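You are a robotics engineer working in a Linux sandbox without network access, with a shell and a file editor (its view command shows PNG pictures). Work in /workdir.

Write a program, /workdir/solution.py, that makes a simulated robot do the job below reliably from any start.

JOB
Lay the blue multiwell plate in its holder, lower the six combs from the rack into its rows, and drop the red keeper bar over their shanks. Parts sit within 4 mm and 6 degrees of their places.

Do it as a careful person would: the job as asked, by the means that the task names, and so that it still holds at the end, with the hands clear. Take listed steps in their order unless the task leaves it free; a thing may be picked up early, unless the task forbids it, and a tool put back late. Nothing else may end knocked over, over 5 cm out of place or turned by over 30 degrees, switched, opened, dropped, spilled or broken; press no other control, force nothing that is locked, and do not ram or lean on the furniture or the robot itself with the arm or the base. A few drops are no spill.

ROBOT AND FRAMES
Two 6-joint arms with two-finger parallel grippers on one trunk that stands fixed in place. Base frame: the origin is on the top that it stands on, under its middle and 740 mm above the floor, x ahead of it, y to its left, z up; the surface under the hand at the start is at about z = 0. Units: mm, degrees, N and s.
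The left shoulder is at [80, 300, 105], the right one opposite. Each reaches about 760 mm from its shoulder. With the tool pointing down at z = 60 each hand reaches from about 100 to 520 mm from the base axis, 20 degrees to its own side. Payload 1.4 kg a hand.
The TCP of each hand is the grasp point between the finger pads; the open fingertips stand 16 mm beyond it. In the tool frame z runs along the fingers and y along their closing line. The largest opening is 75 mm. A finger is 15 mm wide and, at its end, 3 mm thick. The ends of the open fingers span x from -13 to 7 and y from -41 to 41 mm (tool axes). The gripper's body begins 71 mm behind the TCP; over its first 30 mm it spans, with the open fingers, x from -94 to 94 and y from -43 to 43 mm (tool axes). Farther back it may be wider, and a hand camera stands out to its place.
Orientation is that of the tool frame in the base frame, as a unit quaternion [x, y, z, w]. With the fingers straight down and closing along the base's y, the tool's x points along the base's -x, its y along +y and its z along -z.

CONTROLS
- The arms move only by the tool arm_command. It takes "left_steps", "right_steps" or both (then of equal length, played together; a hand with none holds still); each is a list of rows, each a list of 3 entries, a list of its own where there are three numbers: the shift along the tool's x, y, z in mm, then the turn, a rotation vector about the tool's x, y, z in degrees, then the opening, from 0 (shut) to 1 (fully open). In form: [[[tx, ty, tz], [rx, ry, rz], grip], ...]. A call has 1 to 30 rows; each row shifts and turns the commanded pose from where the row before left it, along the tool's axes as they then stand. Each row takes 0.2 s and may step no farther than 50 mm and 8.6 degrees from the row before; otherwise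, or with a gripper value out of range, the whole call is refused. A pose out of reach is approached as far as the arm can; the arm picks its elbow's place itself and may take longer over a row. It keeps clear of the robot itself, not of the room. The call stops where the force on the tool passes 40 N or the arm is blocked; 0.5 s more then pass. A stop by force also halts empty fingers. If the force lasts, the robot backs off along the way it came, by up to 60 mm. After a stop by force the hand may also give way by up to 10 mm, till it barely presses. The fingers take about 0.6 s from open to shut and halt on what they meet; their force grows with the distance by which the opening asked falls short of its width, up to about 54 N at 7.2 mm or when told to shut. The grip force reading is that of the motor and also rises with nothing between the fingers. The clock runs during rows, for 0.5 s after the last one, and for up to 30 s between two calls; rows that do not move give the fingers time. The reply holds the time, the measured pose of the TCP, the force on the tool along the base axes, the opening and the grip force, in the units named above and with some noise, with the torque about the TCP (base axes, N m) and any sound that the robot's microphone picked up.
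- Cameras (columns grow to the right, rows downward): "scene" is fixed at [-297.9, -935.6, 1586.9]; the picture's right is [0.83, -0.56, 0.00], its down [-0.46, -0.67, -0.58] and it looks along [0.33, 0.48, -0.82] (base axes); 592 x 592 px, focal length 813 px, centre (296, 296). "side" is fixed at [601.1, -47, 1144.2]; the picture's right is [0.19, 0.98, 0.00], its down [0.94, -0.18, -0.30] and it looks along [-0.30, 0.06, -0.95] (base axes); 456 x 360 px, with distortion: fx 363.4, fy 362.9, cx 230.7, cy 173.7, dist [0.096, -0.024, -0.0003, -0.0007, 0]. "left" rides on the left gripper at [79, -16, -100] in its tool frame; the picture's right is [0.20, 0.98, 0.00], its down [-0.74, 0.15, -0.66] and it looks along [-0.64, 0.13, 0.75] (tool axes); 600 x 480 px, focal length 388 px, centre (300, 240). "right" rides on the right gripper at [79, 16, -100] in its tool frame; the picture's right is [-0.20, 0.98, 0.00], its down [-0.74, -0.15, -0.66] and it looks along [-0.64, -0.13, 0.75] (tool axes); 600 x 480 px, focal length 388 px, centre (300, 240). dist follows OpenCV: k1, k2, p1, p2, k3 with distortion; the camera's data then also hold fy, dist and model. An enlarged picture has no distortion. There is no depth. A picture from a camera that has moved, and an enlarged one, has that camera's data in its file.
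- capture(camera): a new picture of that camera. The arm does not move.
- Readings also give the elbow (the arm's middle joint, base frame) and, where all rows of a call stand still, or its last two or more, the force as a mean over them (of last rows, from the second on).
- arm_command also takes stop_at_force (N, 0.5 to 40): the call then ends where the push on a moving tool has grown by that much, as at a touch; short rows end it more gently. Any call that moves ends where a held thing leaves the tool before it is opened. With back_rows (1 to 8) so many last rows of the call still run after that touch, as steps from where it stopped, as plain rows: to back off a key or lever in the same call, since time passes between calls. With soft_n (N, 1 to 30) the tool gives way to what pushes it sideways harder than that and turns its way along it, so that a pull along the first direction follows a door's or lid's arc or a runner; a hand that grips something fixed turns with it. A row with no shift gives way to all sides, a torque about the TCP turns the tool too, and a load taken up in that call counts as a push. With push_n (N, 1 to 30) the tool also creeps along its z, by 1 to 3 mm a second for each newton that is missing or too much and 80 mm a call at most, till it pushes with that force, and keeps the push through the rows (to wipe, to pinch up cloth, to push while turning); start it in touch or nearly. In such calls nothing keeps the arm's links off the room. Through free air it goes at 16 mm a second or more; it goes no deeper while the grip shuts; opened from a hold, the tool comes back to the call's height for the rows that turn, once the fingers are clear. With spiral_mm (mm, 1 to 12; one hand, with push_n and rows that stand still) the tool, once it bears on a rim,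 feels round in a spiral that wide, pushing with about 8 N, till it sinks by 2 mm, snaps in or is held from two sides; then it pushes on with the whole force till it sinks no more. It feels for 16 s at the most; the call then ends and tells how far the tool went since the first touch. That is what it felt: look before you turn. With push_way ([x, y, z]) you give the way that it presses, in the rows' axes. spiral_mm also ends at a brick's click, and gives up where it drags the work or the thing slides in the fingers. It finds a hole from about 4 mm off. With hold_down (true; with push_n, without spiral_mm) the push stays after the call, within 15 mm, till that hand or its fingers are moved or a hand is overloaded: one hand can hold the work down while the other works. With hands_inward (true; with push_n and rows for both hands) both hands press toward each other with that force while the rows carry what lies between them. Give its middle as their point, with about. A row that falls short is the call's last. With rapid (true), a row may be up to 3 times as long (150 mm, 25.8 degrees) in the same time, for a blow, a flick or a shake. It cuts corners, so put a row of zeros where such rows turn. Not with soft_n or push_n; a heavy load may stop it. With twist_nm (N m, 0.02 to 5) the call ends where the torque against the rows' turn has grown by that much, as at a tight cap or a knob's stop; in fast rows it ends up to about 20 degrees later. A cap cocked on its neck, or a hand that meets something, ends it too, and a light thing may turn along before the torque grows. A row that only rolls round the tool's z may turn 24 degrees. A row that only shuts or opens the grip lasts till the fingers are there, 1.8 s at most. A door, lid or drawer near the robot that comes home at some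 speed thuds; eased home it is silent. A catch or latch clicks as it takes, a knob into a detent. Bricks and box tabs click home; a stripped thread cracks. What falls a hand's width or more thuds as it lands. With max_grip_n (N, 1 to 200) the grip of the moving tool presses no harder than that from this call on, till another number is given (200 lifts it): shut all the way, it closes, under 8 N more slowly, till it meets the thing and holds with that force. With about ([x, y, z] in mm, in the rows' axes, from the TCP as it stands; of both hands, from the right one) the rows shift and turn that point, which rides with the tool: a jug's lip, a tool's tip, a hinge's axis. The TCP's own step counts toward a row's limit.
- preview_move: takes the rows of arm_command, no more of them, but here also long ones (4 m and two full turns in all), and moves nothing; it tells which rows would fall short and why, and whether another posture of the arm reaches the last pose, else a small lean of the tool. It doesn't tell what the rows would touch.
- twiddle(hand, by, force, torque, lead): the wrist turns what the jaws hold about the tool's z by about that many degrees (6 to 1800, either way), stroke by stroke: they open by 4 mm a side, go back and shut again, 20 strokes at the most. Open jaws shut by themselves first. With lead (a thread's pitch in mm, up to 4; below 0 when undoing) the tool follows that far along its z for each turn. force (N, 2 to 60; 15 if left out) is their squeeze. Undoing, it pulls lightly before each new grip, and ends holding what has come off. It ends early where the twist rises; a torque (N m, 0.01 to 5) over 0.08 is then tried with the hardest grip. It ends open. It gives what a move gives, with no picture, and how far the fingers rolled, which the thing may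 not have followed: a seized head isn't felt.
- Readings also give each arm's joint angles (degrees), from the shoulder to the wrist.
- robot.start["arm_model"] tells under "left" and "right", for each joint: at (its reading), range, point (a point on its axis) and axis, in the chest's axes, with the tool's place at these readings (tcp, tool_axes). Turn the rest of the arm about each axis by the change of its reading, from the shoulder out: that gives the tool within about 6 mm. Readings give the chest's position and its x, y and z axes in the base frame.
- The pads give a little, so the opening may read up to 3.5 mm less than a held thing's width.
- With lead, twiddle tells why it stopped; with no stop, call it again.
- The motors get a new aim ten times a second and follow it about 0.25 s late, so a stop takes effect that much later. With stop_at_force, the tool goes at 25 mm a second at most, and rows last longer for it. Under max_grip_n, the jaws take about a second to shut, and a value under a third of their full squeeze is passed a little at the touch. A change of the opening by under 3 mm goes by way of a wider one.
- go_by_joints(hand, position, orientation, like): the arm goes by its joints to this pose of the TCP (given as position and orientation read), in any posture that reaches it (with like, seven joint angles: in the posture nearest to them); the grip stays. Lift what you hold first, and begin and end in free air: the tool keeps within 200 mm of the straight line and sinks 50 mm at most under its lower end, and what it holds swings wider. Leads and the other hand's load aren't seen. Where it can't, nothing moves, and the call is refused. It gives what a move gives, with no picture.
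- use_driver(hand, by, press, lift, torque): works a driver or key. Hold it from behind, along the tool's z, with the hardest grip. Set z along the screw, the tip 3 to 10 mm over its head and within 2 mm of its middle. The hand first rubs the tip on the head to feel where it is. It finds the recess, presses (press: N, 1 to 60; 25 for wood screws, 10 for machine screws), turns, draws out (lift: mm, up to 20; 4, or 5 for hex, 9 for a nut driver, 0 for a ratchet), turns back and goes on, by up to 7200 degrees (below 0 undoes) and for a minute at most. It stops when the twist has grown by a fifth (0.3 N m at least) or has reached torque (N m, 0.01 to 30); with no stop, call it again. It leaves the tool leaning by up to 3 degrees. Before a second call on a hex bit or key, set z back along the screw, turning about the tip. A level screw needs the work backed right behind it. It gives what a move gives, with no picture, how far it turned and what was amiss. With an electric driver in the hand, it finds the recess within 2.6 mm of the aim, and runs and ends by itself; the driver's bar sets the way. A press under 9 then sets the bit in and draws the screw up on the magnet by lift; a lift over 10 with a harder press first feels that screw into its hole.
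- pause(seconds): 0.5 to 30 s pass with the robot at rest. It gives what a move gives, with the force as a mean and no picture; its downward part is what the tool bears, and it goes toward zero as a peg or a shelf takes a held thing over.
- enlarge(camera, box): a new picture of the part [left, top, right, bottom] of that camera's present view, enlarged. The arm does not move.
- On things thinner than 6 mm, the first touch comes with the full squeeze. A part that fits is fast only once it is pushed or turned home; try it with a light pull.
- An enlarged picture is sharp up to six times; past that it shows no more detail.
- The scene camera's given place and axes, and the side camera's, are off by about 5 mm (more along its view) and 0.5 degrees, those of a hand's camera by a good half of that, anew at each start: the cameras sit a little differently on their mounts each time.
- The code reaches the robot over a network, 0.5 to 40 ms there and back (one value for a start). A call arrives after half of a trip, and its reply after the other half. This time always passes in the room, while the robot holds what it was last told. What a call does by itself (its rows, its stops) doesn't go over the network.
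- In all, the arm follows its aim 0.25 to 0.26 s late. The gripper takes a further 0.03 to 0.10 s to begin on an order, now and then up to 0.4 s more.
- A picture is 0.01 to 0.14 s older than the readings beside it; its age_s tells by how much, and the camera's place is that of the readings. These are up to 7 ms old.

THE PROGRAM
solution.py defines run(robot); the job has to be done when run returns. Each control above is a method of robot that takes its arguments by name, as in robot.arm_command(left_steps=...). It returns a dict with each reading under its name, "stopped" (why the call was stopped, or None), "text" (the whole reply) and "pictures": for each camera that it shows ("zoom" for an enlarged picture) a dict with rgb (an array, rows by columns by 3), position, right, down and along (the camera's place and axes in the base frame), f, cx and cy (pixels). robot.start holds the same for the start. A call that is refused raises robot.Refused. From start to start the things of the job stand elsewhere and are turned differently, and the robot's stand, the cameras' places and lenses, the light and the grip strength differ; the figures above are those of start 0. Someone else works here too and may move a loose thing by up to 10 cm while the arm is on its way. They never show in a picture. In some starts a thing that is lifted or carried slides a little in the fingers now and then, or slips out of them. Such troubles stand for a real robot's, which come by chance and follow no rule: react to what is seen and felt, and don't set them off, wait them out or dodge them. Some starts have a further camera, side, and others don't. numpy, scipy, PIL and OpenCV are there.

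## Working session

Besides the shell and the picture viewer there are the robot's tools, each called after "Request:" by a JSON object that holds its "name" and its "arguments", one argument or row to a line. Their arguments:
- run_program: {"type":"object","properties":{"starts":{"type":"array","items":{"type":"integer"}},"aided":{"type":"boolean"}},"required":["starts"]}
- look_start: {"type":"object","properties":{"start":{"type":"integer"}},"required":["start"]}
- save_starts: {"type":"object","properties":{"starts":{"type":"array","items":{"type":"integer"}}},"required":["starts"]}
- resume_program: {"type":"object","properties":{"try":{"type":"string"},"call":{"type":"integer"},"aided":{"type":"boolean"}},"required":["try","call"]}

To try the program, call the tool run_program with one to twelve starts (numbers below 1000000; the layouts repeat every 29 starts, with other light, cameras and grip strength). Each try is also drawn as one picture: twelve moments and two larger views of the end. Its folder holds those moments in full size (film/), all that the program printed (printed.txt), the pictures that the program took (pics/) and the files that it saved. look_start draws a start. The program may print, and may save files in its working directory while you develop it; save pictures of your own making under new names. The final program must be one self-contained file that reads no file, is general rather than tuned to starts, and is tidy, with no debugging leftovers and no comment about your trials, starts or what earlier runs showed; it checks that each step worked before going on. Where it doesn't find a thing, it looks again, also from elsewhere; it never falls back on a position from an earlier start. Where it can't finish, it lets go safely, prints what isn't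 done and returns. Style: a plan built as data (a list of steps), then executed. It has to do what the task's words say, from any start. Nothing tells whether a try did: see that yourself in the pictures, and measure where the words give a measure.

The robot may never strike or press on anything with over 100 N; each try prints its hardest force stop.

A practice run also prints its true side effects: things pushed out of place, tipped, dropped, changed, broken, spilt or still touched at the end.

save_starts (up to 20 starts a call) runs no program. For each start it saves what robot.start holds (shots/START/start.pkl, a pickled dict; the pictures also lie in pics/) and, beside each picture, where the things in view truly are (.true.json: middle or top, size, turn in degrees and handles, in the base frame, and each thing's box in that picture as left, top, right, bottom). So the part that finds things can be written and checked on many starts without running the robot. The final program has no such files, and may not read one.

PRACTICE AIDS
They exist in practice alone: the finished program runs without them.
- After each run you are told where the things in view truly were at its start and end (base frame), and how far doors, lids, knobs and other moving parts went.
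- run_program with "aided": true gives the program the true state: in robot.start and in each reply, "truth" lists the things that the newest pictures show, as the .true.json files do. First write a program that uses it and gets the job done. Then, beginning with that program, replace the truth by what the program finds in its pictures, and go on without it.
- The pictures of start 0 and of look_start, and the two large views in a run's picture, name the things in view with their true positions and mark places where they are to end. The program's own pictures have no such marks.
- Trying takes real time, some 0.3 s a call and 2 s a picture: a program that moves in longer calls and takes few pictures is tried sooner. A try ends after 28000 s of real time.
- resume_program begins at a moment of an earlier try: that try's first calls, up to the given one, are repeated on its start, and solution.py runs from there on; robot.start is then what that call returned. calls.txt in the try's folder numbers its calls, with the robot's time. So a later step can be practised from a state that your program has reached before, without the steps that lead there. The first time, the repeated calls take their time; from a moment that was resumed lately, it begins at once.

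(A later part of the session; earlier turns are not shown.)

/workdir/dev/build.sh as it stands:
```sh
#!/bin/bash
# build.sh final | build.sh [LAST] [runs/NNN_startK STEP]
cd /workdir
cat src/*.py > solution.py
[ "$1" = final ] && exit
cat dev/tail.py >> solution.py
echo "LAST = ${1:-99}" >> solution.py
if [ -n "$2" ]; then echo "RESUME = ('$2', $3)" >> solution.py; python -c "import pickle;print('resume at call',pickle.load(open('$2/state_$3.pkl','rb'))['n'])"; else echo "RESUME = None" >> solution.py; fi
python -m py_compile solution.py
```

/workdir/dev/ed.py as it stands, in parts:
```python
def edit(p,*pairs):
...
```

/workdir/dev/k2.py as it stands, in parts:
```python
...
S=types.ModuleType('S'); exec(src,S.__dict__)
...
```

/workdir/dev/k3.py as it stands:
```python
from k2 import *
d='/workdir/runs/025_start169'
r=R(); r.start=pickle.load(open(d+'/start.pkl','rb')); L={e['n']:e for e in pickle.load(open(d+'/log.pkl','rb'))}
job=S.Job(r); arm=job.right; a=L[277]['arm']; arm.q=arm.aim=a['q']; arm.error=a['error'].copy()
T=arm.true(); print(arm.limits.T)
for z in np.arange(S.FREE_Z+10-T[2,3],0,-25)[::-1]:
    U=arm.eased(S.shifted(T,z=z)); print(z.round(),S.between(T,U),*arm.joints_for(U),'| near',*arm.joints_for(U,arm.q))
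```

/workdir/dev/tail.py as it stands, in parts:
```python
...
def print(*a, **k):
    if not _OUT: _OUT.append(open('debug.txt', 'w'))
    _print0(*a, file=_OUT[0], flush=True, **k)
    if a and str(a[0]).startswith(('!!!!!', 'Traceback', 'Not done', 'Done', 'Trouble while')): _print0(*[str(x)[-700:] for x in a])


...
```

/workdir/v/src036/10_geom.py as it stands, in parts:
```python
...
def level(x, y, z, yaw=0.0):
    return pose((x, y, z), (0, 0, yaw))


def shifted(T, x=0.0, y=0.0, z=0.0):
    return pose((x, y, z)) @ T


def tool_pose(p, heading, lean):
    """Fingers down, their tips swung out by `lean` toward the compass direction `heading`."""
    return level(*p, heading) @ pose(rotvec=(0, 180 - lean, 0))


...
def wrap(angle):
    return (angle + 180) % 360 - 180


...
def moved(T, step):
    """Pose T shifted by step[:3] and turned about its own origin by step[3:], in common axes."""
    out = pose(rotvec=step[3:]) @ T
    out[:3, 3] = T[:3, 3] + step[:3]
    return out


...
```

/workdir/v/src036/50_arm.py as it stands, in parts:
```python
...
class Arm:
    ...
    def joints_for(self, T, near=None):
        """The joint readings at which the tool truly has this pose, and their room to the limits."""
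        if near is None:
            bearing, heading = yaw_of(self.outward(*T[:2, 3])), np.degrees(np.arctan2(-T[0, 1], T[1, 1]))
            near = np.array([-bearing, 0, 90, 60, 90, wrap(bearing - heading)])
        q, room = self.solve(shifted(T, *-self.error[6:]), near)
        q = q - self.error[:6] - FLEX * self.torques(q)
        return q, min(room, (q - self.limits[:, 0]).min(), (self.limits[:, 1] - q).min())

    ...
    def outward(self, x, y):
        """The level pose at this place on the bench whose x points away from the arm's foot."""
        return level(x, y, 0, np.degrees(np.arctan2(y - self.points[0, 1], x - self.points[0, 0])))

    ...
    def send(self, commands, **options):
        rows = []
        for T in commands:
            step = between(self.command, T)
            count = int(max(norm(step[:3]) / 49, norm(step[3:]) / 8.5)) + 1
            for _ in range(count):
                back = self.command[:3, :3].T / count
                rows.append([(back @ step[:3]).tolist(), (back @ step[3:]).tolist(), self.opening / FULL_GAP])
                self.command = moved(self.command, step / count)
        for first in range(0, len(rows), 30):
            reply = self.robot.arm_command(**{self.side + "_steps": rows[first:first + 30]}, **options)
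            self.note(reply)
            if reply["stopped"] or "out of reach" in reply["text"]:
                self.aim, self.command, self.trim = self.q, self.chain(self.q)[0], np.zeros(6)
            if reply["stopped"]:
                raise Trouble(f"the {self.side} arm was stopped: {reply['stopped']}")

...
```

```bash
cd /workdir/dev && cat >> k3.py <<'E'
for arm in (job.left,job.right): print(arm.side, arm.home, arm.points[0], '\n', arm.axes.round(2).tolist())
arm=job.right; U=S.shifted(T,z=181); tip=np.r_[0,0,0,-arm.outward(*U[:2,3])[:3,1]]
for a in range(0,48,6): V=S.moved(U,a*tip); print(a,*arm.joints_for(V),'| near',*arm.joints_for(V,arm.q))
for arm in (job.left,job.right):
    for b,h in ((20,20),(20,0),(-20,10)):
        V=S.level(*arm.points[0,:2],0,b)@S.tool_pose((300,0,100),h-b,10); print(arm.side,b,h,arm.joints_for(V)[0])
E
python k3.py | tail -n +11; cat b1.py | head -40
```

```text
left [12.1 24.  72.4 82.9 90.2 11.8] [ 60.  299.9  64.1] 
 [[0.0, 0.0, -1.0], [0.21, 0.98, 0.0], [0.21, 0.98, 0.0], [0.21, 0.98, 0.0], [0.98, -0.21, 0.01], [-0.01, -0.0, 1.0]]
right [ 0.4 25.6 71.7 83.7 89.7  0.4] [  60.  -300.1   64.1] 
 [[0.0, 0.0, 1.0], [-0.01, 1.0, 0.0], [-0.01, 1.0, 0.0], [-0.01, 1.0, 0.0], [-1.0, -0.01, 0.02], [-0.02, 0.0, -1.0]]
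0 [ 80.9  -3.3  83.1 100.9  91.  -49.9] -12.945444752482118 | near [ 80.9  -3.3  83.1 100.9  91.  -49.9] -12.944489367074638
6 [ -98.4  -65.8   79.6  173.4   90.7 -229.3] -111.27819194293971 | near [ 81.6  -8.4  87.4  95.8  91.9 -49.3] -7.843254928622798
12 [ -97.6  -65.7   85.2  173.7   89.7 -228.7] -110.67828982087048 | near [ 82.4 -13.6  91.9  90.7  93.  -48.7] -2.6599053665822083
18 [ -96.7  -65.7   90.8  173.9   88.4 -228.1] -110.08505285716683 | near [ 83.3 -18.9  96.5  85.4  94.2 -48.1] 2.587136354239007
24 [ -95.7  -65.7   96.5  174.1   87.  -227.5] -109.51000212263699 | near [ 84.3 -24.2 101.3  80.1  95.7 -47.5] 7.882859124588705
30 [ -94.4  -65.8  102.2  174.3   85.3 -227. ] -108.97022954060165 | near [ 85.6 -29.6 106.2  74.8  97.4 -47. ] 13.21521436581969
36 [ -93.   -65.9  107.8  174.5   83.3 -226.5] -108.49390413421693 | near [ 87.  -35.  111.1  69.4  99.4 -46.5] 18.576015549825087
42 [-271.2  -40.3  116.2   64.   101.7 -406.1] -288.11306027536864 | near [ 88.8 -40.3 116.2  64.  101.7 -46.1] 23.961381995604697
left 20 20 [-20.    6.6 102.4  61.   90.    0. ]
left 20 0 [-19.1   6.6 102.4  61.6  86.7 -18.8]
left -20 10 [ 18.7   6.5 102.4  62.3  94.8  28.3]
right 20 20 [ 19.    6.3 101.2  63.5  91.2  -0.9]
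right 20 0 [ 18.1   6.3 101.2  64.   94.5  17.9]
right -20 10 [-19.6   6.7 100.7  64.9  86.5 -29.2]
"dry run of the bar step for random bar places, with clearances along the whole path"
from dry import *
import dry
np.set_printoptions(suppress=True,precision=1,linewidth=200)
def send(self,commands,**k):
    self.command=commands[-1]; self.q=self.aim
    if self.side=='right': PATH.extend((T,self.load is not None and self.load.held,self.opening) for T in commands)
Arm.send=send
def case(i):
    global PATH; rnd=np.random.default_rng(i); PATH=[]
    H=level(rnd.choice([258,308]),rnd.choice([-22,-72]),76)
    R=level(rnd.uniform(250,420),H[1,3]-rnd.uniform(240,330),35,rnd.uniform(-128,-52))
    if i==0: H,R=level(308,-22,76),level(419,-270,35,-82)
    loaded=box(-114,114,-128,128,-76,11),box(-90,90,-100,100,0,44),box(-85,85,-9,9,0,76)
    block=Solid(apply(R,box(-70,70,-60,60,-35,0)))
    things=[Solid(apply(H,c)) for c in loaded]+[block]; robot=[Solid(circle(x,y,0,45)+circle(x,y,200,45)) for x,y in((0,0),(60,-300))]
    pts=np.mgrid[-93:94:15.5,-16:17:16,0:15:14].reshape(3,-1).T
    for n in range(999):
        if n>100: R=shifted(R,x=5); block=things[-1]=Solid(apply(R,box(-70,70,-60,60,-35,0)))
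        B=level(rnd.uniform(130,480),rnd.uniform(-600,-100),0,rnd.uniform(0,180)) if i%2 else level(rnd.uniform(130,260),rnd.uniform(-300,-100),0,rnd.uniform(0,180))
        if i==0: B=level(152,-137,0,129); break
        if distance(apply(B,pts),things+robot)>20 and norm(B[:2,3]-(60,-300))>150: break
    job=Job(Fake(start(0))); job.holder.T=H; job.plate.T=H@level(0,0,0,-90); job.rest=R
    for c,j in zip(job.combs,SIX): c.T=job.plate.T@pose((0,-ROW_PITCH*j,SEAT_Z))
    job.hand_view=lambda a:None; job.register=lambda *a:True; job.check_hold=lambda *a:None; job.find=lambda arm,body,*a,**k:setattr(body,'T',B)
    job.put=lambda *a:None; G=[]
    take0=job.take
    def take(arm,part,g): arm.gap=31; take0(arm,part,g); G.append(f"B{flat(part.T).round()} along {g[0,3]:.0f} lean {180-tilt_of(g):.0f}")
    job.take=take; job.clear_hands(); PATH.clear(); t=time.time()
    try: job.drop_bar(); r='ok'
    except Trouble as e: r=str(e)
    t=time.time()-t
    hand=np.vstack([np.linspace(c[:,None],c,5).reshape(-1,3) for c in job.right.hand(47)])
    dh=min([distance(apply(T,hand),things) for T,h,o in PATH]+[99]); dr=min([distance(apply(T,hand),robot) for T,h,o in PATH]+[99])
    db=min([distance(apply(T@h,pts),things) for T,h,o in PATH if h is not False and h is not None]+[99]); dbr=min([distance(apply(T@h,pts),robot) for T,h,o in PATH if h is not False and h is not None]+[99])
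    return r=='ok' and min(dh,db,dr,dbr)>6,f"{i} H{H[:2,3]} R{flat(R).round()} {r} {' -> '.join(G)} hand {dh:.0f}/{dr:.0f} bar {db:.0f}/{dbr:.0f} {t:.0f}s",len(G)
from multiprocessing import Pool
with Pool(2) as p: R=p.map(case,range(int(sys.argv[2])))
print(R[0][1]); print(sum(r[0] for r in R[::2]),sum(r[0] for r in R[1::2]),'of',len(R)//2,'two-stage',sum(r[2]>1 for r in R[::2]),sum(r[2]>1 for r in R[1::2]))
for ok,l,n in R:
```

```bash
cd /workdir/dev && export OMP_NUM_THREADS=1 && cat dry.py | head -70; (timeout 500 python b1.py 0 60 > /tmp/b1_old.txt; head -12 /tmp/b1_old.txt | cut -c1-220)
```

```text
"kinematic dry run with truth in place of perception"
from v import *
import sys
def world(s):
    ts=truth(s); g=lambda w:named(ts,w)[0]
    p=g('multiwell'); b=g('keeper'); r=g('six-row')
    c=g('tube case')['centre']
    return dict(plate=facing(level(*p['centre'][:2],REST_Z,p['yaw']),-90),bar=level(*b['centre'][:2],0,b['yaw']),rack=facing(level(*r['centre'][:2],0,r['yaw']),0),
                holder=level(c[0]-330,c[1]+425,RAIL_Z))
class Fake:
    def __init__(s,st): s.start=st
def send(self,commands,**k):
    self.command=commands[-1]; self.q=self.aim; self.rows=getattr(self,'rows',0)+len(commands)
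    LOG.append((self.side,self.true()))
def grip(self,o): self.opening=o
Arm.send=send; Arm.grip=grip
SEED=int(sys.argv[1]) if len(sys.argv)>1 else 0
def dry(s,W,rnd):
    job=Job(Fake(start(s)))
    if SEED:
        for a in (job.left,job.right): a.error=rnd.normal(0,READING_ERROR)
    class V: T=np.eye(4)
    job.survey.__func__.__globals__['adjust']=lambda *a:[Fit(0,0)]; job.hand_view=lambda arm: V(); job.calibrate=lambda *a:True; job.scene_view=lambda *a:V(); globals()['seek']=None; job.survey.__func__.__globals__['seek']=lambda *a:(None,Fit(0,0)); job.register=lambda *a,**k:True
    job.find=lambda arm,body,area,*a,**k: setattr(body,"T",facing(W[body.name.split()[-1]],yaw_of(area[0][0])))
    job.find_rack=lambda: job.set_rack(W['rack'])
    def measure(arm,watcher,part): part.T=arm.true()@part.held
    job.measure=measure; job.check_hold=lambda *a:None; job.sits=lambda w,p,g:setattr(p,'T',g) or True
    take0=job.take
    def take(arm,part,*a,**k): arm.gap=part.width-1; take0(arm,part,*a,**k)
    job.take=take
    route0=job.route; info=[]
    def route(comb,end,grasp,m):
        r=route0(comb,end,grasp,m)
        if m: return r
        info.append((comb.name[-1],len(r) if r else None,round(yaw_of(grasp@pose(rotvec=(0,180,0)))),round(180-tilt_of(grasp)))); return r
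    job.route=route
    steps=[job.clear_hands,job.survey,job.lay_plate]+[lambda i=i:job.lower_comb(i) for i in range(6)]+[job.drop_bar,job.clear_hands]
    for i,st in enumerate(steps):
        try: st()
        except Trouble as e: return f'step {i}: {e}',info
    return 'ok',info
if __name__=='__main__':
    from multiprocessing import Pool
    def one(s):
        global LOG; LOG=[]
        W=world(s); t=time.time(); rnd=np.random.default_rng(s+100*SEED)
        if SEED: W['bar']=level(*(W['bar'][:2,3]+rnd.uniform(-60,60,2)),0,rnd.uniform(0,180))
        r=dry(s,W,rnd)
        return f"{s} H{flat(W['holder']).round()[:2]} R{flat(W['rack']).round()} {r[0]} {' '.join(f'{a}:{b}/{c}/{d}' for a,b,c,d in r[1])} {time.time()-t:.0f}s"
    with Pool(2) as p:
        for l in p.map(one,STARTS): print(l)
0 H[308. -22.] R[ 419. -270.  -82.] ok B[ 152. -137.  129.] along 45 lean 0 -> B[ 291. -408.  -25.] along -5 lean 28 hand 20/26 bar 9/66 7s
26 30 of 30 two-stage 14 0
!! 2 H[308. -22.] R[ 301. -335. -121.] ok B[ 135. -160.   82.] along -5 lean 0 -> B[ 224. -495.  -50.] along -5 lean 28 hand 5/5 bar 23/25 5s
!! 10 H[308. -72.] R[ 380. -387. -117.] ok B[ 239. -256.    9.] along -25 lean 0 -> B[ 240. -480.  -45.] along -5 lean 28 hand 5/16 bar 22/47 5s
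!! 20 H[308. -22.] R[ 328. -273.  -88.] ok B[ 144. -173.   85.] along -5 lean 0 -> B[ 269. -446.  -35.] along -5 lean 28 hand -1/6 bar 23/26 10s
!! 52 H[308. -72.] R[ 348. -359. -128.] ok B[ 209. -244.   -1.] along -70 lean 0 -> B[ 240. -480.  -45.] along -5 lean 28 hand 4/-7 bar 22/25 4s
```

```bash
cd /workdir/dev && export OMP_NUM_THREADS=1 && timeout 280 python dry.py > /tmp/dry_old.txt; python - <<'E'
from ed import edit
edit('50_arm.py',
("""            near = np.array([-bearing, 0, 90, 60, 90, wrap(bearing - heading)])
""",
"""            way = np.sign(self.axes[0, 2])  # the two arms mirror each other
            near = np.array([way * bearing, 0, 90, 60, 90, way * wrap(bearing - heading)])
"""))
E
./build.sh final; timeout 280 python dry.py > /tmp/dry_new.txt; grep -c ' ok ' /tmp/dry_old.txt /tmp/dry_new.txt; wc -l /tmp/dry_new.txt; diff <(sed 's/ [0-9]*s$//' /tmp/dry_old.txt) <(sed 's/ [0-9]*s$//' /tmp/dry_new.txt) | head -30
```

```text
/tmp/dry_old.txt:0
/tmp/dry_new.txt:0
0 /tmp/dry_new.txt
```

```bash
cd /workdir/dev && export OMP_NUM_THREADS=1 && timeout 300 python b1.py 0 60 | cut -c1-220 | head -12; timeout 250 python k2.py '024*' '025_start1*' '022_start53'
```

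```text
0 H[308. -22.] R[ 419. -270.  -82.] ok B[ 152. -137.  129.] along 45 lean 0 -> B[ 291. -408.  -25.] along -5 lean 28 hand 20/26 bar 9/66 4s
26 30 of 30 two-stage 14 0
!! 2 H[308. -22.] R[ 301. -335. -121.] ok B[ 135. -160.   82.] along -5 lean 0 -> B[ 224. -495.  -50.] along -5 lean 28 hand 5/5 bar 23/25 4s
!! 10 H[308. -72.] R[ 380. -387. -117.] ok B[ 239. -256.    9.] along -25 lean 0 -> B[ 240. -480.  -45.] along -5 lean 28 hand 5/16 bar 22/47 4s
!! 20 H[308. -22.] R[ 328. -273.  -88.] ok B[ 144. -173.   85.] along -5 lean 0 -> B[ 269. -446.  -35.] along -5 lean 28 hand -1/6 bar 23/26 3s
!! 52 H[308. -72.] R[ 348. -359. -128.] ok B[ 209. -244.   -1.] along -70 lean 0 -> B[ 240. -480.  -45.] along -5 lean 28 hand 4/-7 bar 22/25 4s
022_start53 172 0
024_start111 155 0
024_start82 162 0
025_start140 161 0
025_start169 154 0
```

```bash
cd /workdir/dev && export OMP_NUM_THREADS=1 && pgrep -fa "dry.py" | head -3; cat v.py | head -20; sed -i 's/for l in p.map(one,STARTS): print(l)/for l in p.imap(one,STARTS): print(l,flush=True)/' dry.py; timeout 1500 python dry.py > /tmp/dry_new.txt 2>&1; cut -c1-170 /tmp/dry_new.txt
```

```text
from u import *
import glob as _g, time
for _f in sorted(_g.glob('/workdir/src/[0-8]*.py')): exec(compile(open(_f).read(),_f,'exec'))
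def draw(view,bodies,k=1,box=None,gamma=1,label=None):
    im=view.rgb[:,:,::-1].copy()
    im=(255*(im/255.)**gamma).astype(np.uint8)
    im[view.free==0,0]=np.minimum(im[view.free==0,0].astype(int)+50,255)
    im=cv2.resize(im,None,fx=k,fy=k,interpolation=cv2.INTER_CUBIC)
    for b in bodies:
        p,t,n,s=view.match(b,2)
        if not len(p): continue
        px=view.project(apply(b.T,p)); e=np.abs(((t-px)*n).sum(1))
        for q,ok in zip(px,(s>.2)&(e<1.2)):
            cv2.circle(im,tuple(np.round(((q+.5)*k-.5)*8).astype(int)),8,(0,200,0) if ok else (255,0,255),-1,cv2.LINE_AA,3)
    if box: im=im[box[1]*k:box[3]*k,box[0]*k:box[2]*k].copy()
    if label: cv2.putText(im,str(label),(4,16),0,.55,(0,255,255),2)
    return im
def toolT(r,h):
    T=np.eye(4); T[:3,:3]=Rotation.from_quat(r[h+'_orientation']).as_matrix(); T[:3,3]=r[h+'_position']; return T
def truth(s):
0 H[308. -22.] R[422. 291.   2.] ok 1:7/20/35 2:9/20/35 3:10/20/35 4:11/20/35 5:12/20/35 6:12/20/35 23s
1 H[308. -22.] R[380. 305.  -9.] ok 1:7/20/35 2:8/20/35 3:9/20/35 4:10/20/35 5:12/20/35 6:12/20/35 21s
2 H[308. -22.] R[379. 286. -25.] ok 1:6/30/35 2:7/30/35 3:8/30/35 4:9/30/35 5:10/30/35 6:11/30/35 18s
3 H[258. -72.] R[300. 242.   5.] ok 1:7/10/40 2:8/10/35 3:9/10/35 4:11/20/35 5:11/20/35 6:13/20/35 17s
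4 H[308. -22.] R[292. 327.  12.] ok 1:8/10/40 2:9/20/35 3:9/20/35 4:10/20/35 5:11/20/35 6:12/20/35 17s
5 H[308. -22.] R[371. 269. -15.] ok 1:6/20/35 2:8/20/35 3:9/20/35 4:10/20/35 5:11/20/35 6:12/20/35 15s
6 H[258. -72.] R[342. 233. -16.] ok 1:6/20/35 2:8/20/35 3:9/20/35 4:10/20/35 5:11/20/35 6:12/20/35 16s
7 H[258. -72.] R[339. 235.  16.] ok 1:7/5/40 2:10/5/35 3:11/10/35 4:11/20/35 5:12/20/35 6:13/20/35 17s
8 H[308. -22.] R[399. 289.   0.] ok 1:7/20/35 2:9/20/35 3:10/20/35 4:10/20/35 5:11/20/35 6:12/20/35 18s
10 H[258. -72.] R[282. 273. -22.] ok 1:7/20/35 2:7/20/35 3:8/20/35 4:10/20/35 5:11/20/35 6:12/20/35 16s
11 H[308. -22.] R[374. 260.   4.] ok 1:6/20/40 2:9/20/35 3:9/20/35 4:10/20/35 5:11/20/35 6:12/20/35 15s
12 H[308. -72.] R[414. 259.   7.] ok 1:7/20/40 2:10/20/35 3:10/20/35 4:10/20/35 5:11/20/35 6:12/20/35 24s
13 H[308. -72.] R[377. 263. -25.] ok 1:7/30/40 2:8/30/35 3:9/30/35 4:10/30/35 5:11/30/35 6:11/30/35 19s
15 H[308. -22.] R[354. 330. -21.] ok 1:7/20/35 2:8/20/35 3:9/20/35 4:10/20/35 5:11/20/35 6:12/20/35 17s
16 H[258. -72.] R[272. 291. -16.] ok 1:7/20/40 2:8/20/35 3:9/20/35 4:10/20/35 5:11/20/35 6:13/20/35 16s
17 H[258. -72.] R[290. 287. -19.] ok 1:7/20/35 2:8/20/35 3:9/20/35 4:10/20/35 5:11/20/35 6:12/20/35 16s
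18 H[258. -72.] R[365. 212.   4.] ok 1:6/10/35 2:10/10/35 3:9/20/35 4:11/20/35 5:11/20/35 6:13/20/35 17s
19 H[308. -72.] R[314. 291.  28.] ok 1:8/5/45 2:9/10/40 3:10/10/35 4:10/10/35 5:12/20/35 6:12/20/35 20s
20 H[308. -22.] R[376. 258.   1.] ok 1:6/20/35 2:9/20/35 3:10/20/35 4:10/20/35 5:11/20/35 6:12/20/35 14s
21 H[258. -22.] R[371. 306.  -3.] ok 1:7/20/35 2:10/20/35 3:11/20/35 4:12/20/35 5:12/20/40 6:12/20/35 34s
22 H[258. -72.] R[255. 276.   2.] ok 1:7/5/40 2:8/5/35 3:9/10/35 4:11/20/35 5:12/20/35 6:13/20/35 16s
23 H[258. -72.] R[261. 289.  -9.] ok 1:7/10/35 2:8/10/35 3:9/20/35 4:10/20/35 5:11/20/35 6:13/20/35 16s
24 H[308. -22.] R[370. 305. -21.] ok 1:6/20/35 2:8/20/35 3:9/20/35 4:9/20/35 5:11/20/35 6:12/20/35 19s
25 H[258. -72.] R[337. 249. -27.] ok 1:6/30/35 2:8/30/35 3:9/30/35 4:10/30/35 5:11/30/35 6:12/30/35 17s
26 H[308. -22.] R[277. 333. -14.] ok 1:7/20/35 2:8/20/35 3:8/20/35 4:9/20/35 5:10/20/35 6:12/20/35 14s
27 H[258. -72.] R[341. 246.  12.] ok 1:7/10/40 2:9/10/35 3:10/20/35 4:12/20/35 5:12/20/35 6:13/20/35 17s
28 H[258. -72.] R[369. 269.   0.] ok 1:7/20/35 2:9/20/35 3:10/20/35 4:11/20/35 5:12/20/35 6:13/20/35 20s
```

```bash
cd /workdir && dev/build.sh final && python -m py_compile solution.py && awk 'length>120' solution.py; mkdir -p v/src038 && cp src/*.py v/src038/ && cp solution.py v/solution038.py; diff v/solution036.py solution.py; md5sum solution.py
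```

```text
565c565,566
<             near = np.array([-bearing, 0, 90, 60, 90, wrap(bearing - heading)])
---
>             way = np.sign(self.axes[0, 2])  # the two arms mirror each other
>             near = np.array([way * bearing, 0, 90, 60, 90, way * wrap(bearing - heading)])
a85826dfdc1a0e20285a01e191499621  solution.py
```

Request:
{"name": "run_program", "arguments": {
  "starts": [262,270,272,274,275,278,283,285,286,288,289,314]
}}

```text
start 262: the program ran to its end; ended at 425 s after 318 calls; force stops 0; side effects: none; picture: runs/038_start262/film.png
truly, at the start (base frame, mm): blue multiwell plate middle [405.0, -284.0, 44.0], turned -77.0 degrees; slim pipette comb middle [365.0, 203.0, 81.0], turned -9.0 degrees; slim pipette comb middle [371.0, 244.0, 81.0], turned -9.0 degrees; slim pipette comb middle [377.0, 283.0, 81.0], turned -9.0 degrees; slim pipette comb middle [384.0, 327.0, 81.0], turned -9.0 degrees; slim pipette comb middle [390.0, 369.0, 81.0], turned -9.0 degrees; slim pipette comb middle [396.0, 411.0, 81.0], turned -9.0 degrees; keeper bar middle [449.0, -497.0, 7.0], turned -165.0 degrees; rest block middle [405.0, -284.0, 17.0], turned -77.0 degrees; six-row rack middle [380.0, 305.0, 23.0], turned -9.0 degrees; tube case middle [638.0, -447.0, 43.0], turned -89.0 degrees; leaflet middle [630.0, -83.0, 142.0], turned -89.0 degrees; plate case middle [638.0, 403.0, 43.0], turned -91.0 degrees
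truly, at the end (base frame, mm): blue multiwell plate middle [308.0, -23.0, 86.0], turned -90.0 degrees; slim pipette comb middle [385.0, -23.0, 79.0], turned -90.0 degrees; slim pipette comb middle [354.0, -23.0, 79.0], turned -89.0 degrees; slim pipette comb middle [325.0, -22.0, 79.0], turned -90.0 degrees; slim pipette comb middle [294.0, -23.0, 79.0], turned -90.0 degrees; slim pipette comb middle [264.0, -23.0, 79.0], turned -90.0 degrees; slim pipette comb middle [234.0, -22.0, 79.0], turned -90.0 degrees; keeper bar middle [309.0, -23.0, 127.0], turned -90.0 degrees; rest block middle [405.0, -284.0, 17.0], turned -77.0 degrees; six-row rack middle [380.0, 305.0, 23.0], turned -9.0 degrees
Done: plate, six combs and keeper bar are in place.

start 270: the program ran to its end; ended at 612 s after 414 calls; force stops 0; side effects: none; picture: runs/038_start270/film.png
truly, at the start (base frame, mm): blue multiwell plate middle [307.0, -320.0, 44.0], turned -81.0 degrees; slim pipette comb middle [310.0, 133.0, 81.0], turned -12.0 degrees; slim pipette comb middle [319.0, 174.0, 81.0], turned -12.0 degrees; slim pipette comb middle [328.0, 215.0, 81.0], turned -12.0 degrees; slim pipette comb middle [338.0, 260.0, 81.0], turned -12.0 degrees; slim pipette comb middle [347.0, 301.0, 81.0], turned -12.0 degrees; slim pipette comb middle [355.0, 339.0, 81.0], turned -12.0 degrees; keeper bar middle [396.0, -494.0, 7.0], turned 91.0 degrees; six-row rack middle [333.0, 238.0, 23.0], turned -12.0 degrees; rest block middle [307.0, -320.0, 17.0], turned -81.0 degrees; plate case middle [588.0, 353.0, 43.0], turned -91.0 degrees; leaflet middle [576.0, -88.0, 142.0], turned -93.0 degrees; tube case middle [588.0, -497.0, 43.0], turned -89.0 degrees
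truly, at the end (base frame, mm): blue multiwell plate middle [258.0, -73.0, 86.0], turned -90.0 degrees; slim pipette comb middle [265.0, 109.0, 69.0], turned -7.0 degrees; slim pipette comb middle [336.0, -72.0, 79.0], turned -90.0 degrees; slim pipette comb middle [304.0, -72.0, 79.0], turned -89.0 degrees; slim pipette comb middle [275.0, -73.0, 79.0], turned -90.0 degrees; slim pipette comb middle [244.0, -73.0, 79.0], turned -90.0 degrees; slim pipette comb middle [214.0, -74.0, 79.0], turned -90.0 degrees; keeper bar middle [396.0, -494.0, 7.0], turned 91.0 degrees; rest block middle [307.0, -320.0, 17.0], turned -81.0 degrees; six-row rack middle [333.0, 238.0, 23.0], turned -12.0 degrees
Trouble: the comb 1 has slipped out of the fingers
Trouble: the left arm was stopped: stopped in row 9 (left hand): the held thing left the tool; the commanded pose is now the measured one
Trouble: the comb 1 isn't where it was
Trouble: the comb 4 has slipped out of the fingers
Trouble: the comb 6 isn't where it was
Trouble: the rack is nowhere to be seen
Trouble: the rack is nowhere to be seen
Trouble: the rack is nowhere to be seen
Trouble: the rack is nowhere to be seen
Trouble: the rack is nowhere to be seen
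Not done: lower comb 6 into its row; drop the keeper bar over the shanks; take the hands clear; see that all is in place

start 272: the program ran to its end; ended at 423 s after 320 calls; force stops 0; side effects: none; picture: runs/038_start272/film.png
truly, at the start (base frame, mm): blue multiwell plate middle [303.0, -363.0, 44.0], turned -72.0 degrees; slim pipette comb middle [382.0, 157.0, 81.0], turned 4.0 degrees; slim pipette comb middle [378.0, 199.0, 81.0], turned 4.0 degrees; slim pipette comb middle [375.0, 241.0, 81.0], turned 4.0 degrees; slim pipette comb middle [372.0, 283.0, 81.0], turned 4.0 degrees; slim pipette comb middle [369.0, 325.0, 81.0], turned 4.0 degrees; slim pipette comb middle [365.0, 367.0, 81.0], turned 4.0 degrees; keeper bar middle [444.0, -514.0, 7.0], turned -85.0 degrees; six-row rack middle [374.0, 260.0, 23.0], turned 4.0 degrees; rest block middle [303.0, -363.0, 17.0], turned -72.0 degrees; tube case middle [638.0, -447.0, 43.0], turned -89.0 degrees; leaflet middle [617.0, -40.0, 142.0], turned -83.0 degrees; plate case middle [638.0, 403.0, 43.0], turned -92.0 degrees
truly, at the end (base frame, mm): blue multiwell plate middle [308.0, -23.0, 86.0], turned -90.0 degrees; slim pipette comb middle [384.0, -23.0, 79.0], turned -90.0 degrees; slim pipette comb middle [354.0, -23.0, 79.0], turned -90.0 degrees; slim pipette comb middle [324.0, -23.0, 79.0], turned -90.0 degrees; slim pipette comb middle [292.0, -23.0, 79.0], turned -90.0 degrees; slim pipette comb middle [262.0, -21.0, 79.0], turned -90.0 degrees; slim pipette comb middle [232.0, -22.0, 79.0], turned -90.0 degrees; keeper bar middle [308.0, -22.0, 127.0], turned -91.0 degrees; rest block middle [303.0, -363.0, 17.0], turned -72.0 degrees; six-row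 rack middle [374.0, 260.0, 23.0], turned 4.0 degrees
Done: plate, six combs and keeper bar are in place.

start 274: the program ran to its end; ended at 425 s after 317 calls; force stops 0; side effects: none; picture: runs/038_start274/film.png
truly, at the start (base frame, mm): blue multiwell plate middle [405.0, -350.0, 44.0], turned -75.0 degrees; slim pipette comb middle [334.0, 169.0, 81.0], turned -25.0 degrees; slim pipette comb middle [351.0, 207.0, 81.0], turned -25.0 degrees; slim pipette comb middle [369.0, 246.0, 81.0], turned -25.0 degrees; slim pipette comb middle [386.0, 284.0, 81.0], turned -25.0 degrees; slim pipette comb middle [404.0, 322.0, 81.0], turned -25.0 degrees; slim pipette comb middle [421.0, 360.0, 81.0], turned -25.0 degrees; keeper bar middle [228.0, -455.0, 7.0], turned -174.0 degrees; rest block middle [405.0, -350.0, 17.0], turned -75.0 degrees; six-row rack middle [377.0, 263.0, 23.0], turned -25.0 degrees; tube case middle [638.0, -497.0, 43.0], turned -89.0 degrees; leaflet middle [649.0, -74.0, 142.0], turned -89.0 degrees; plate case middle [638.0, 353.0, 43.0], turned -91.0 degrees
truly, at the end (base frame, mm): blue multiwell plate middle [309.0, -73.0, 86.0], turned -90.0 degrees; slim pipette comb middle [386.0, -73.0, 79.0], turned -90.0 degrees; slim pipette comb middle [356.0, -73.0, 79.0], turned -90.0 degrees; slim pipette comb middle [325.0, -74.0, 79.0], turned -90.0 degrees; slim pipette comb middle [294.0, -74.0, 79.0], turned -90.0 degrees; slim pipette comb middle [265.0, -73.0, 79.0], turned -90.0 degrees; slim pipette comb middle [234.0, -74.0, 79.0], turned -90.0 degrees; keeper bar middle [310.0, -73.0, 127.0], turned -90.0 degrees; rest block middle [405.0, -350.0, 17.0], turned -75.0 degrees; six-row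 rack middle [377.0, 263.0, 23.0], turned -25.0 degrees
Done: plate, six combs and keeper bar are in place.

start 275: the simulator could not run this start; take another

start 278: the simulator could not run this start; take another

start 283: the program ran to its end; ended at 406 s after 298 calls; force stops 0; side effects: none; picture: runs/038_start283/film.png
truly, at the start (base frame, mm): blue multiwell plate middle [279.0, -315.0, 44.0], turned -111.0 degrees; slim pipette comb middle [258.0, 173.0, 81.0], turned 2.0 degrees; slim pipette comb middle [256.0, 215.0, 81.0], turned 2.0 degrees; slim pipette comb middle [256.0, 254.0, 81.0], turned 2.0 degrees; slim pipette comb middle [254.0, 295.0, 81.0], turned 2.0 degrees; slim pipette comb middle [253.0, 341.0, 81.0], turned 2.0 degrees; slim pipette comb middle [252.0, 383.0, 81.0], turned 2.0 degrees; keeper bar middle [294.0, -563.0, 7.0], turned -142.0 degrees; rest block middle [279.0, -315.0, 17.0], turned -111.0 degrees; six-row rack middle [255.0, 276.0, 23.0], turned 2.0 degrees; plate case middle [588.0, 353.0, 43.0], turned -92.0 degrees; leaflet middle [541.0, -119.0, 142.0], turned -96.0 degrees; tube case middle [588.0, -497.0, 43.0], turned -89.0 degrees
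truly, at the end (base frame, mm): blue multiwell plate middle [259.0, -73.0, 86.0], turned -90.0 degrees; slim pipette comb middle [335.0, -74.0, 79.0], turned -90.0 degrees; slim pipette comb middle [305.0, -73.0, 79.0], turned -90.0 degrees; slim pipette comb middle [275.0, -74.0, 79.0], turned -90.0 degrees; slim pipette comb middle [245.0, -73.0, 79.0], turned -90.0 degrees; slim pipette comb middle [214.0, -74.0, 79.0], turned -90.0 degrees; slim pipette comb middle [184.0, -74.0, 79.0], turned -90.0 degrees; keeper bar middle [260.0, -74.0, 127.0], turned -90.0 degrees; rest block middle [279.0, -315.0, 17.0], turned -111.0 degrees; six-row rack middle [255.0, 276.0, 23.0], turned 2.0 degrees; leaflet middle [541.0, -119.0, 142.0], turned -96.0 degrees
Done: plate, six combs and keeper bar are in place.

start 285: the program ran to its end; ended at 491 s after 366 calls; force stops 0; side effects: none; picture: runs/038_start285/film.png
truly, at the start (base frame, mm): blue multiwell plate middle [419.0, -270.0, 44.0], turned -82.0 degrees; slim pipette comb middle [333.0, 206.0, 81.0], turned -21.0 degrees; slim pipette comb middle [348.0, 248.0, 81.0], turned -21.0 degrees; slim pipette comb middle [363.0, 287.0, 81.0], turned -21.0 degrees; slim pipette comb middle [378.0, 327.0, 81.0], turned -21.0 degrees; slim pipette comb middle [393.0, 366.0, 81.0], turned -21.0 degrees; slim pipette comb middle [407.0, 405.0, 81.0], turned -21.0 degrees; keeper bar middle [152.0, -137.0, 7.0], turned -141.0 degrees; rest block middle [419.0, -270.0, 17.0], turned -82.0 degrees; six-row rack middle [370.0, 305.0, 23.0], turned -21.0 degrees; tube case middle [638.0, -447.0, 43.0], turned -89.0 degrees; leaflet middle [643.0, 45.0, 142.0], turned -91.0 degrees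; plate case middle [638.0, 403.0, 43.0], turned -91.0 degrees
truly, at the end (base frame, mm): blue multiwell plate middle [307.0, -23.0, 86.0], turned -90.0 degrees; slim pipette comb middle [384.0, -23.0, 79.0], turned -90.0 degrees; slim pipette comb middle [354.0, -24.0, 79.0], turned -90.0 degrees; slim pipette comb middle [324.0, -23.0, 79.0], turned -90.0 degrees; slim pipette comb middle [293.0, -24.0, 79.0], turned -90.0 degrees; slim pipette comb middle [263.0, -24.0, 79.0], turned -90.0 degrees; slim pipette comb middle [233.0, -23.0, 79.0], turned -90.0 degrees; keeper bar middle [308.0, -24.0, 127.0], turned 90.0 degrees; six-row rack middle [370.0, 305.0, 23.0], turned -21.0 degrees; rest block middle [419.0, -270.0, 17.0], turned -82.0 degrees
Trouble: the left arm was stopped: stopped in row 8 (left hand): the held thing left the tool; the commanded pose is now the measured one
Done: plate, six combs and keeper bar are in place.

start 286: the program ran to its end; ended at 414 s after 313 calls; force stops 0; side effects: none; picture: runs/038_start286/film.png
truly, at the start (base frame, mm): blue multiwell plate middle [317.0, -348.0, 44.0], turned -64.0 degrees; slim pipette comb middle [291.0, 157.0, 81.0], turned -27.0 degrees; slim pipette comb middle [310.0, 195.0, 81.0], turned -27.0 degrees; slim pipette comb middle [329.0, 232.0, 81.0], turned -27.0 degrees; slim pipette comb middle [348.0, 269.0, 81.0], turned -27.0 degrees; slim pipette comb middle [367.0, 307.0, 81.0], turned -27.0 degrees; slim pipette comb middle [386.0, 344.0, 81.0], turned -27.0 degrees; keeper bar middle [383.0, -549.0, 7.0], turned -111.0 degrees; rest block middle [317.0, -348.0, 17.0], turned -64.0 degrees; six-row rack middle [337.0, 249.0, 23.0], turned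 -27.0 degrees; tube case middle [588.0, -497.0, 43.0], turned -89.0 degrees; plate case middle [588.0, 353.0, 43.0], turned -92.0 degrees; leaflet middle [589.0, -33.0, 142.0], turned -88.0 degrees
truly, at the end (base frame, mm): blue multiwell plate middle [258.0, -72.0, 86.0], turned -90.0 degrees; slim pipette comb middle [335.0, -73.0, 79.0], turned -90.0 degrees; slim pipette comb middle [305.0, -73.0, 79.0], turned -90.0 degrees; slim pipette comb middle [275.0, -73.0, 79.0], turned -90.0 degrees; slim pipette comb middle [244.0, -73.0, 79.0], turned -90.0 degrees; slim pipette comb middle [214.0, -73.0, 79.0], turned -90.0 degrees; slim pipette comb middle [183.0, -73.0, 79.0], turned -90.0 degrees; keeper bar middle [260.0, -73.0, 127.0], turned -90.0 degrees; rest block middle [317.0, -348.0, 17.0], turned -64.0 degrees; six-row rack middle [337.0, 249.0, 23.0], turned -27.0 degrees
Done: plate, six combs and keeper bar are in place.

start 288: the simulator could not run this start; take another

start 289: the program ran to its end; ended at 432 s after 322 calls; force stops 0; side effects: none; picture: runs/038_start289/film.png
truly, at the start (base frame, mm): blue multiwell plate middle [259.0, -392.0, 44.0], turned -116.0 degrees; slim pipette comb middle [368.0, 166.0, 81.0], turned 0.0 degrees; slim pipette comb middle [368.0, 208.0, 81.0], turned 0.0 degrees; slim pipette comb middle [369.0, 250.0, 81.0], turned 0.0 degrees; slim pipette comb middle [369.0, 292.0, 81.0], turned 0.0 degrees; slim pipette comb middle [369.0, 334.0, 81.0], turned 0.0 degrees; slim pipette comb middle [369.0, 376.0, 81.0], turned 0.0 degrees; keeper bar middle [320.0, -542.0, 7.0], turned -88.0 degrees; six-row rack middle [369.0, 269.0, 23.0], turned 0.0 degrees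; rest block middle [259.0, -392.0, 17.0], turned -116.0 degrees; leaflet middle [571.0, -124.0, 142.0], turned -84.0 degrees; tube case middle [588.0, -497.0, 43.0], turned -89.0 degrees; plate case middle [588.0, 353.0, 43.0], turned -92.0 degrees
truly, at the end (base frame, mm): blue multiwell plate middle [259.0, -73.0, 86.0], turned -90.0 degrees; slim pipette comb middle [336.0, -73.0, 79.0], turned -90.0 degrees; slim pipette comb middle [305.0, -73.0, 79.0], turned -90.0 degrees; slim pipette comb middle [275.0, -73.0, 79.0], turned -90.0 degrees; slim pipette comb middle [245.0, -73.0, 79.0], turned -90.0 degrees; slim pipette comb middle [214.0, -73.0, 79.0], turned -90.0 degrees; slim pipette comb middle [184.0, -74.0, 79.0], turned -90.0 degrees; keeper bar middle [259.0, -73.0, 127.0], turned -90.0 degrees; rest block middle [259.0, -392.0, 17.0], turned -116.0 degrees; six-row rack middle [369.0, 269.0, 23.0], turned 0.0 degrees
Done: plate, six combs and keeper bar are in place.

start 314: the program ran to its end; ended at 455 s after 332 calls; force stops 0; side effects: none; picture: runs/038_start314/film.png
truly, at the start (base frame, mm): blue multiwell plate middle [419.0, -270.0, 44.0], turned -82.0 degrees; slim pipette comb middle [333.0, 209.0, 81.0], turned -21.0 degrees; slim pipette comb middle [348.0, 248.0, 81.0], turned -21.0 degrees; slim pipette comb middle [363.0, 287.0, 81.0], turned -21.0 degrees; slim pipette comb middle [378.0, 327.0, 81.0], turned -21.0 degrees; slim pipette comb middle [393.0, 366.0, 81.0], turned -21.0 degrees; slim pipette comb middle [407.0, 405.0, 81.0], turned -21.0 degrees; keeper bar middle [152.0, -137.0, 7.0], turned -141.0 degrees; rest block middle [419.0, -270.0, 17.0], turned -82.0 degrees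; six-row rack middle [370.0, 305.0, 23.0], turned -21.0 degrees; tube case middle [638.0, -447.0, 43.0], turned -89.0 degrees; leaflet middle [643.0, 45.0, 142.0], turned -91.0 degrees; plate case middle [638.0, 403.0, 43.0], turned -91.0 degrees
truly, at the end (base frame, mm): blue multiwell plate middle [309.0, -23.0, 86.0], turned -90.0 degrees; slim pipette comb middle [385.0, -23.0, 79.0], turned -90.0 degrees; slim pipette comb middle [355.0, -23.0, 79.0], turned -90.0 degrees; slim pipette comb middle [324.0, -22.0, 79.0], turned -90.0 degrees; slim pipette comb middle [294.0, -23.0, 79.0], turned -90.0 degrees; slim pipette comb middle [264.0, -23.0, 79.0], turned -90.0 degrees; slim pipette comb middle [234.0, -23.0, 79.0], turned -90.0 degrees; keeper bar middle [310.0, -22.0, 127.0], turned 90.0 degrees; six-row rack middle [370.0, 305.0, 23.0], turned -21.0 degrees; rest block middle [419.0, -270.0, 17.0], turned -82.0 degrees
Done: plate, six combs and keeper bar are in place.
```

View /workdir/runs/038_start270/film.png

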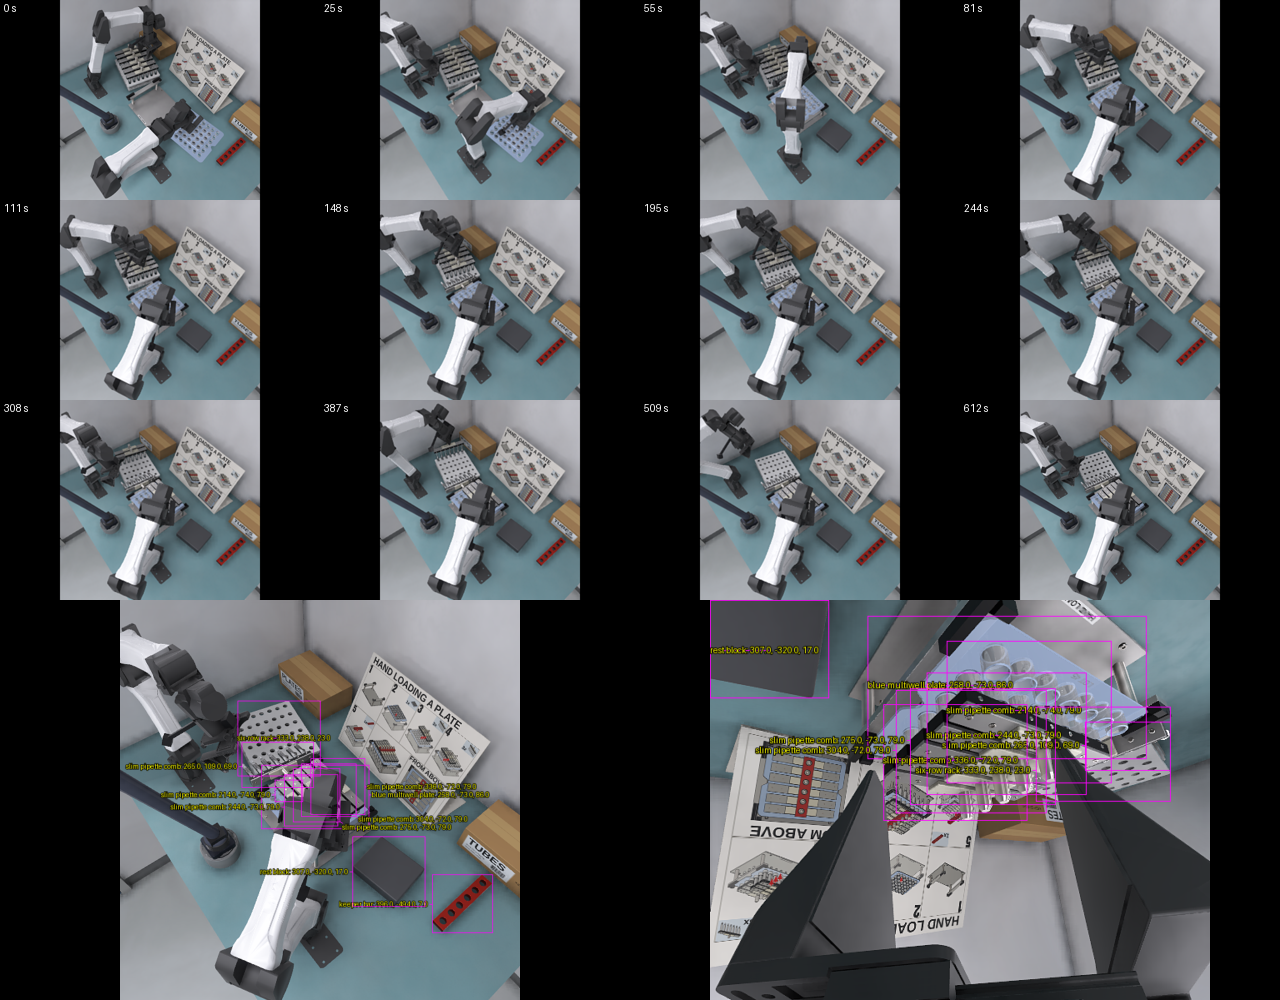

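```bash
cd /workdir && sed -n '42,112p' runs/038_start270/calls.txt | sed 's/arm_command/A/; s/ s / /' | tr '\n' ';'; echo; ls runs/038_start270/pics/*.png | sed 's/.*\///;s/.png//' | sed -n 18,62p | tr '\n' ' '
```

```text
42 48.2 enlarge;43 49.2 A;44 50.8 A;45 52.5 A;46 52.5 capture;47 52.6 enlarge;48 54.9 A;49 57.9 A;50 61.3 A;51 61.3 capture;52 70.1 A;53 71.2 A;54 71.3 capture;55 73.7 A;56 73.7 capture;57 75.5 A;58 76.9 A;59 77.8 A;60 79.3 A;61 80.9 A;62 82.4 A;63 84.2 A;64 86.6 A;65 87.6 A;66 87.6 capture;67 87.8 enlarge;68 91.2 A;69 91.2 capture;70 99.7 A;71 100.9 A;72 100.9 capture;73 103.6 A;74 103.6 capture;75 105.5 A;76 106.9 A;77 107.8 A;78 109.5 A;79 111.1 A;80 113.7 A;81 115.2 A;82 117.6 A;83 118.6 A;84 118.6 capture;85 118.7 enlarge;86 122.1 A;87 122.1 capture;88 130.3 A;89 131.5 A;90 131.5 capture;91 134.8 A;92 135.8 A;93 135.8 capture;94 135.9 enlarge;95 139.3 A;96 139.3 capture;97 148.3 A;98 149.5 A;99 149.5 capture;100 152.0 A;101 152.0 capture;102 153.8 A;103 155.2 A;104 156.1 A;105 157.6 A;106 159.2 A;107 161.5 A;108 161.5 capture;109 166.8 A;110 166.8 capture;111 166.9 capture;112 167.1 enlarge;
038_zoom 043_right 044_left 045_zoom 049_left 050_zoom 054_left 055_zoom 061_left 065_left 067_left 080_right 081_zoom 083_left 087_left 089_left 102_right 103_zoom 105_left 109_left 112_right 113_zoom 116_left 120_left 122_left 130_left 133_left 134_right 135_zoom 139_left 140_right 141_zoom 143_left 145_right 146_zoom 151_right 152_zoom 157_right 158_zoom 163_left 165_left 173_left 175_left 176_right 177_zoom 
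```

```bash
cd /workdir && python - <<'E'
import cv2,numpy as np
ims=[]
for n in ('083_left','089_left','105_left','109_left','116_left','120_left'):
    c=cv2.imread(f'runs/038_start270/pics/{n}.png'); c=cv2.resize(c,(540,432),interpolation=cv2.INTER_AREA)
    cv2.putText(c,n,(5,420),0,.7,(0,255,255),2); ims.append(c)
row=[]
for f in ('04_111s','05_148s','11_612s'):
    c=cv2.imread(f'runs/038_start270/film/{f}.png')[70:214,190:370]; c=cv2.resize(c,(540,432),interpolation=cv2.INTER_CUBIC)
    cv2.putText(c,f,(5,420),0,.7,(0,255,255),2); ims.append(c)
cv2.imwrite('/tmp/t.png',np.vstack([np.hstack(ims[i:i+3]) for i in range(0,9,3)]))
E
```

```text
(no output)
```

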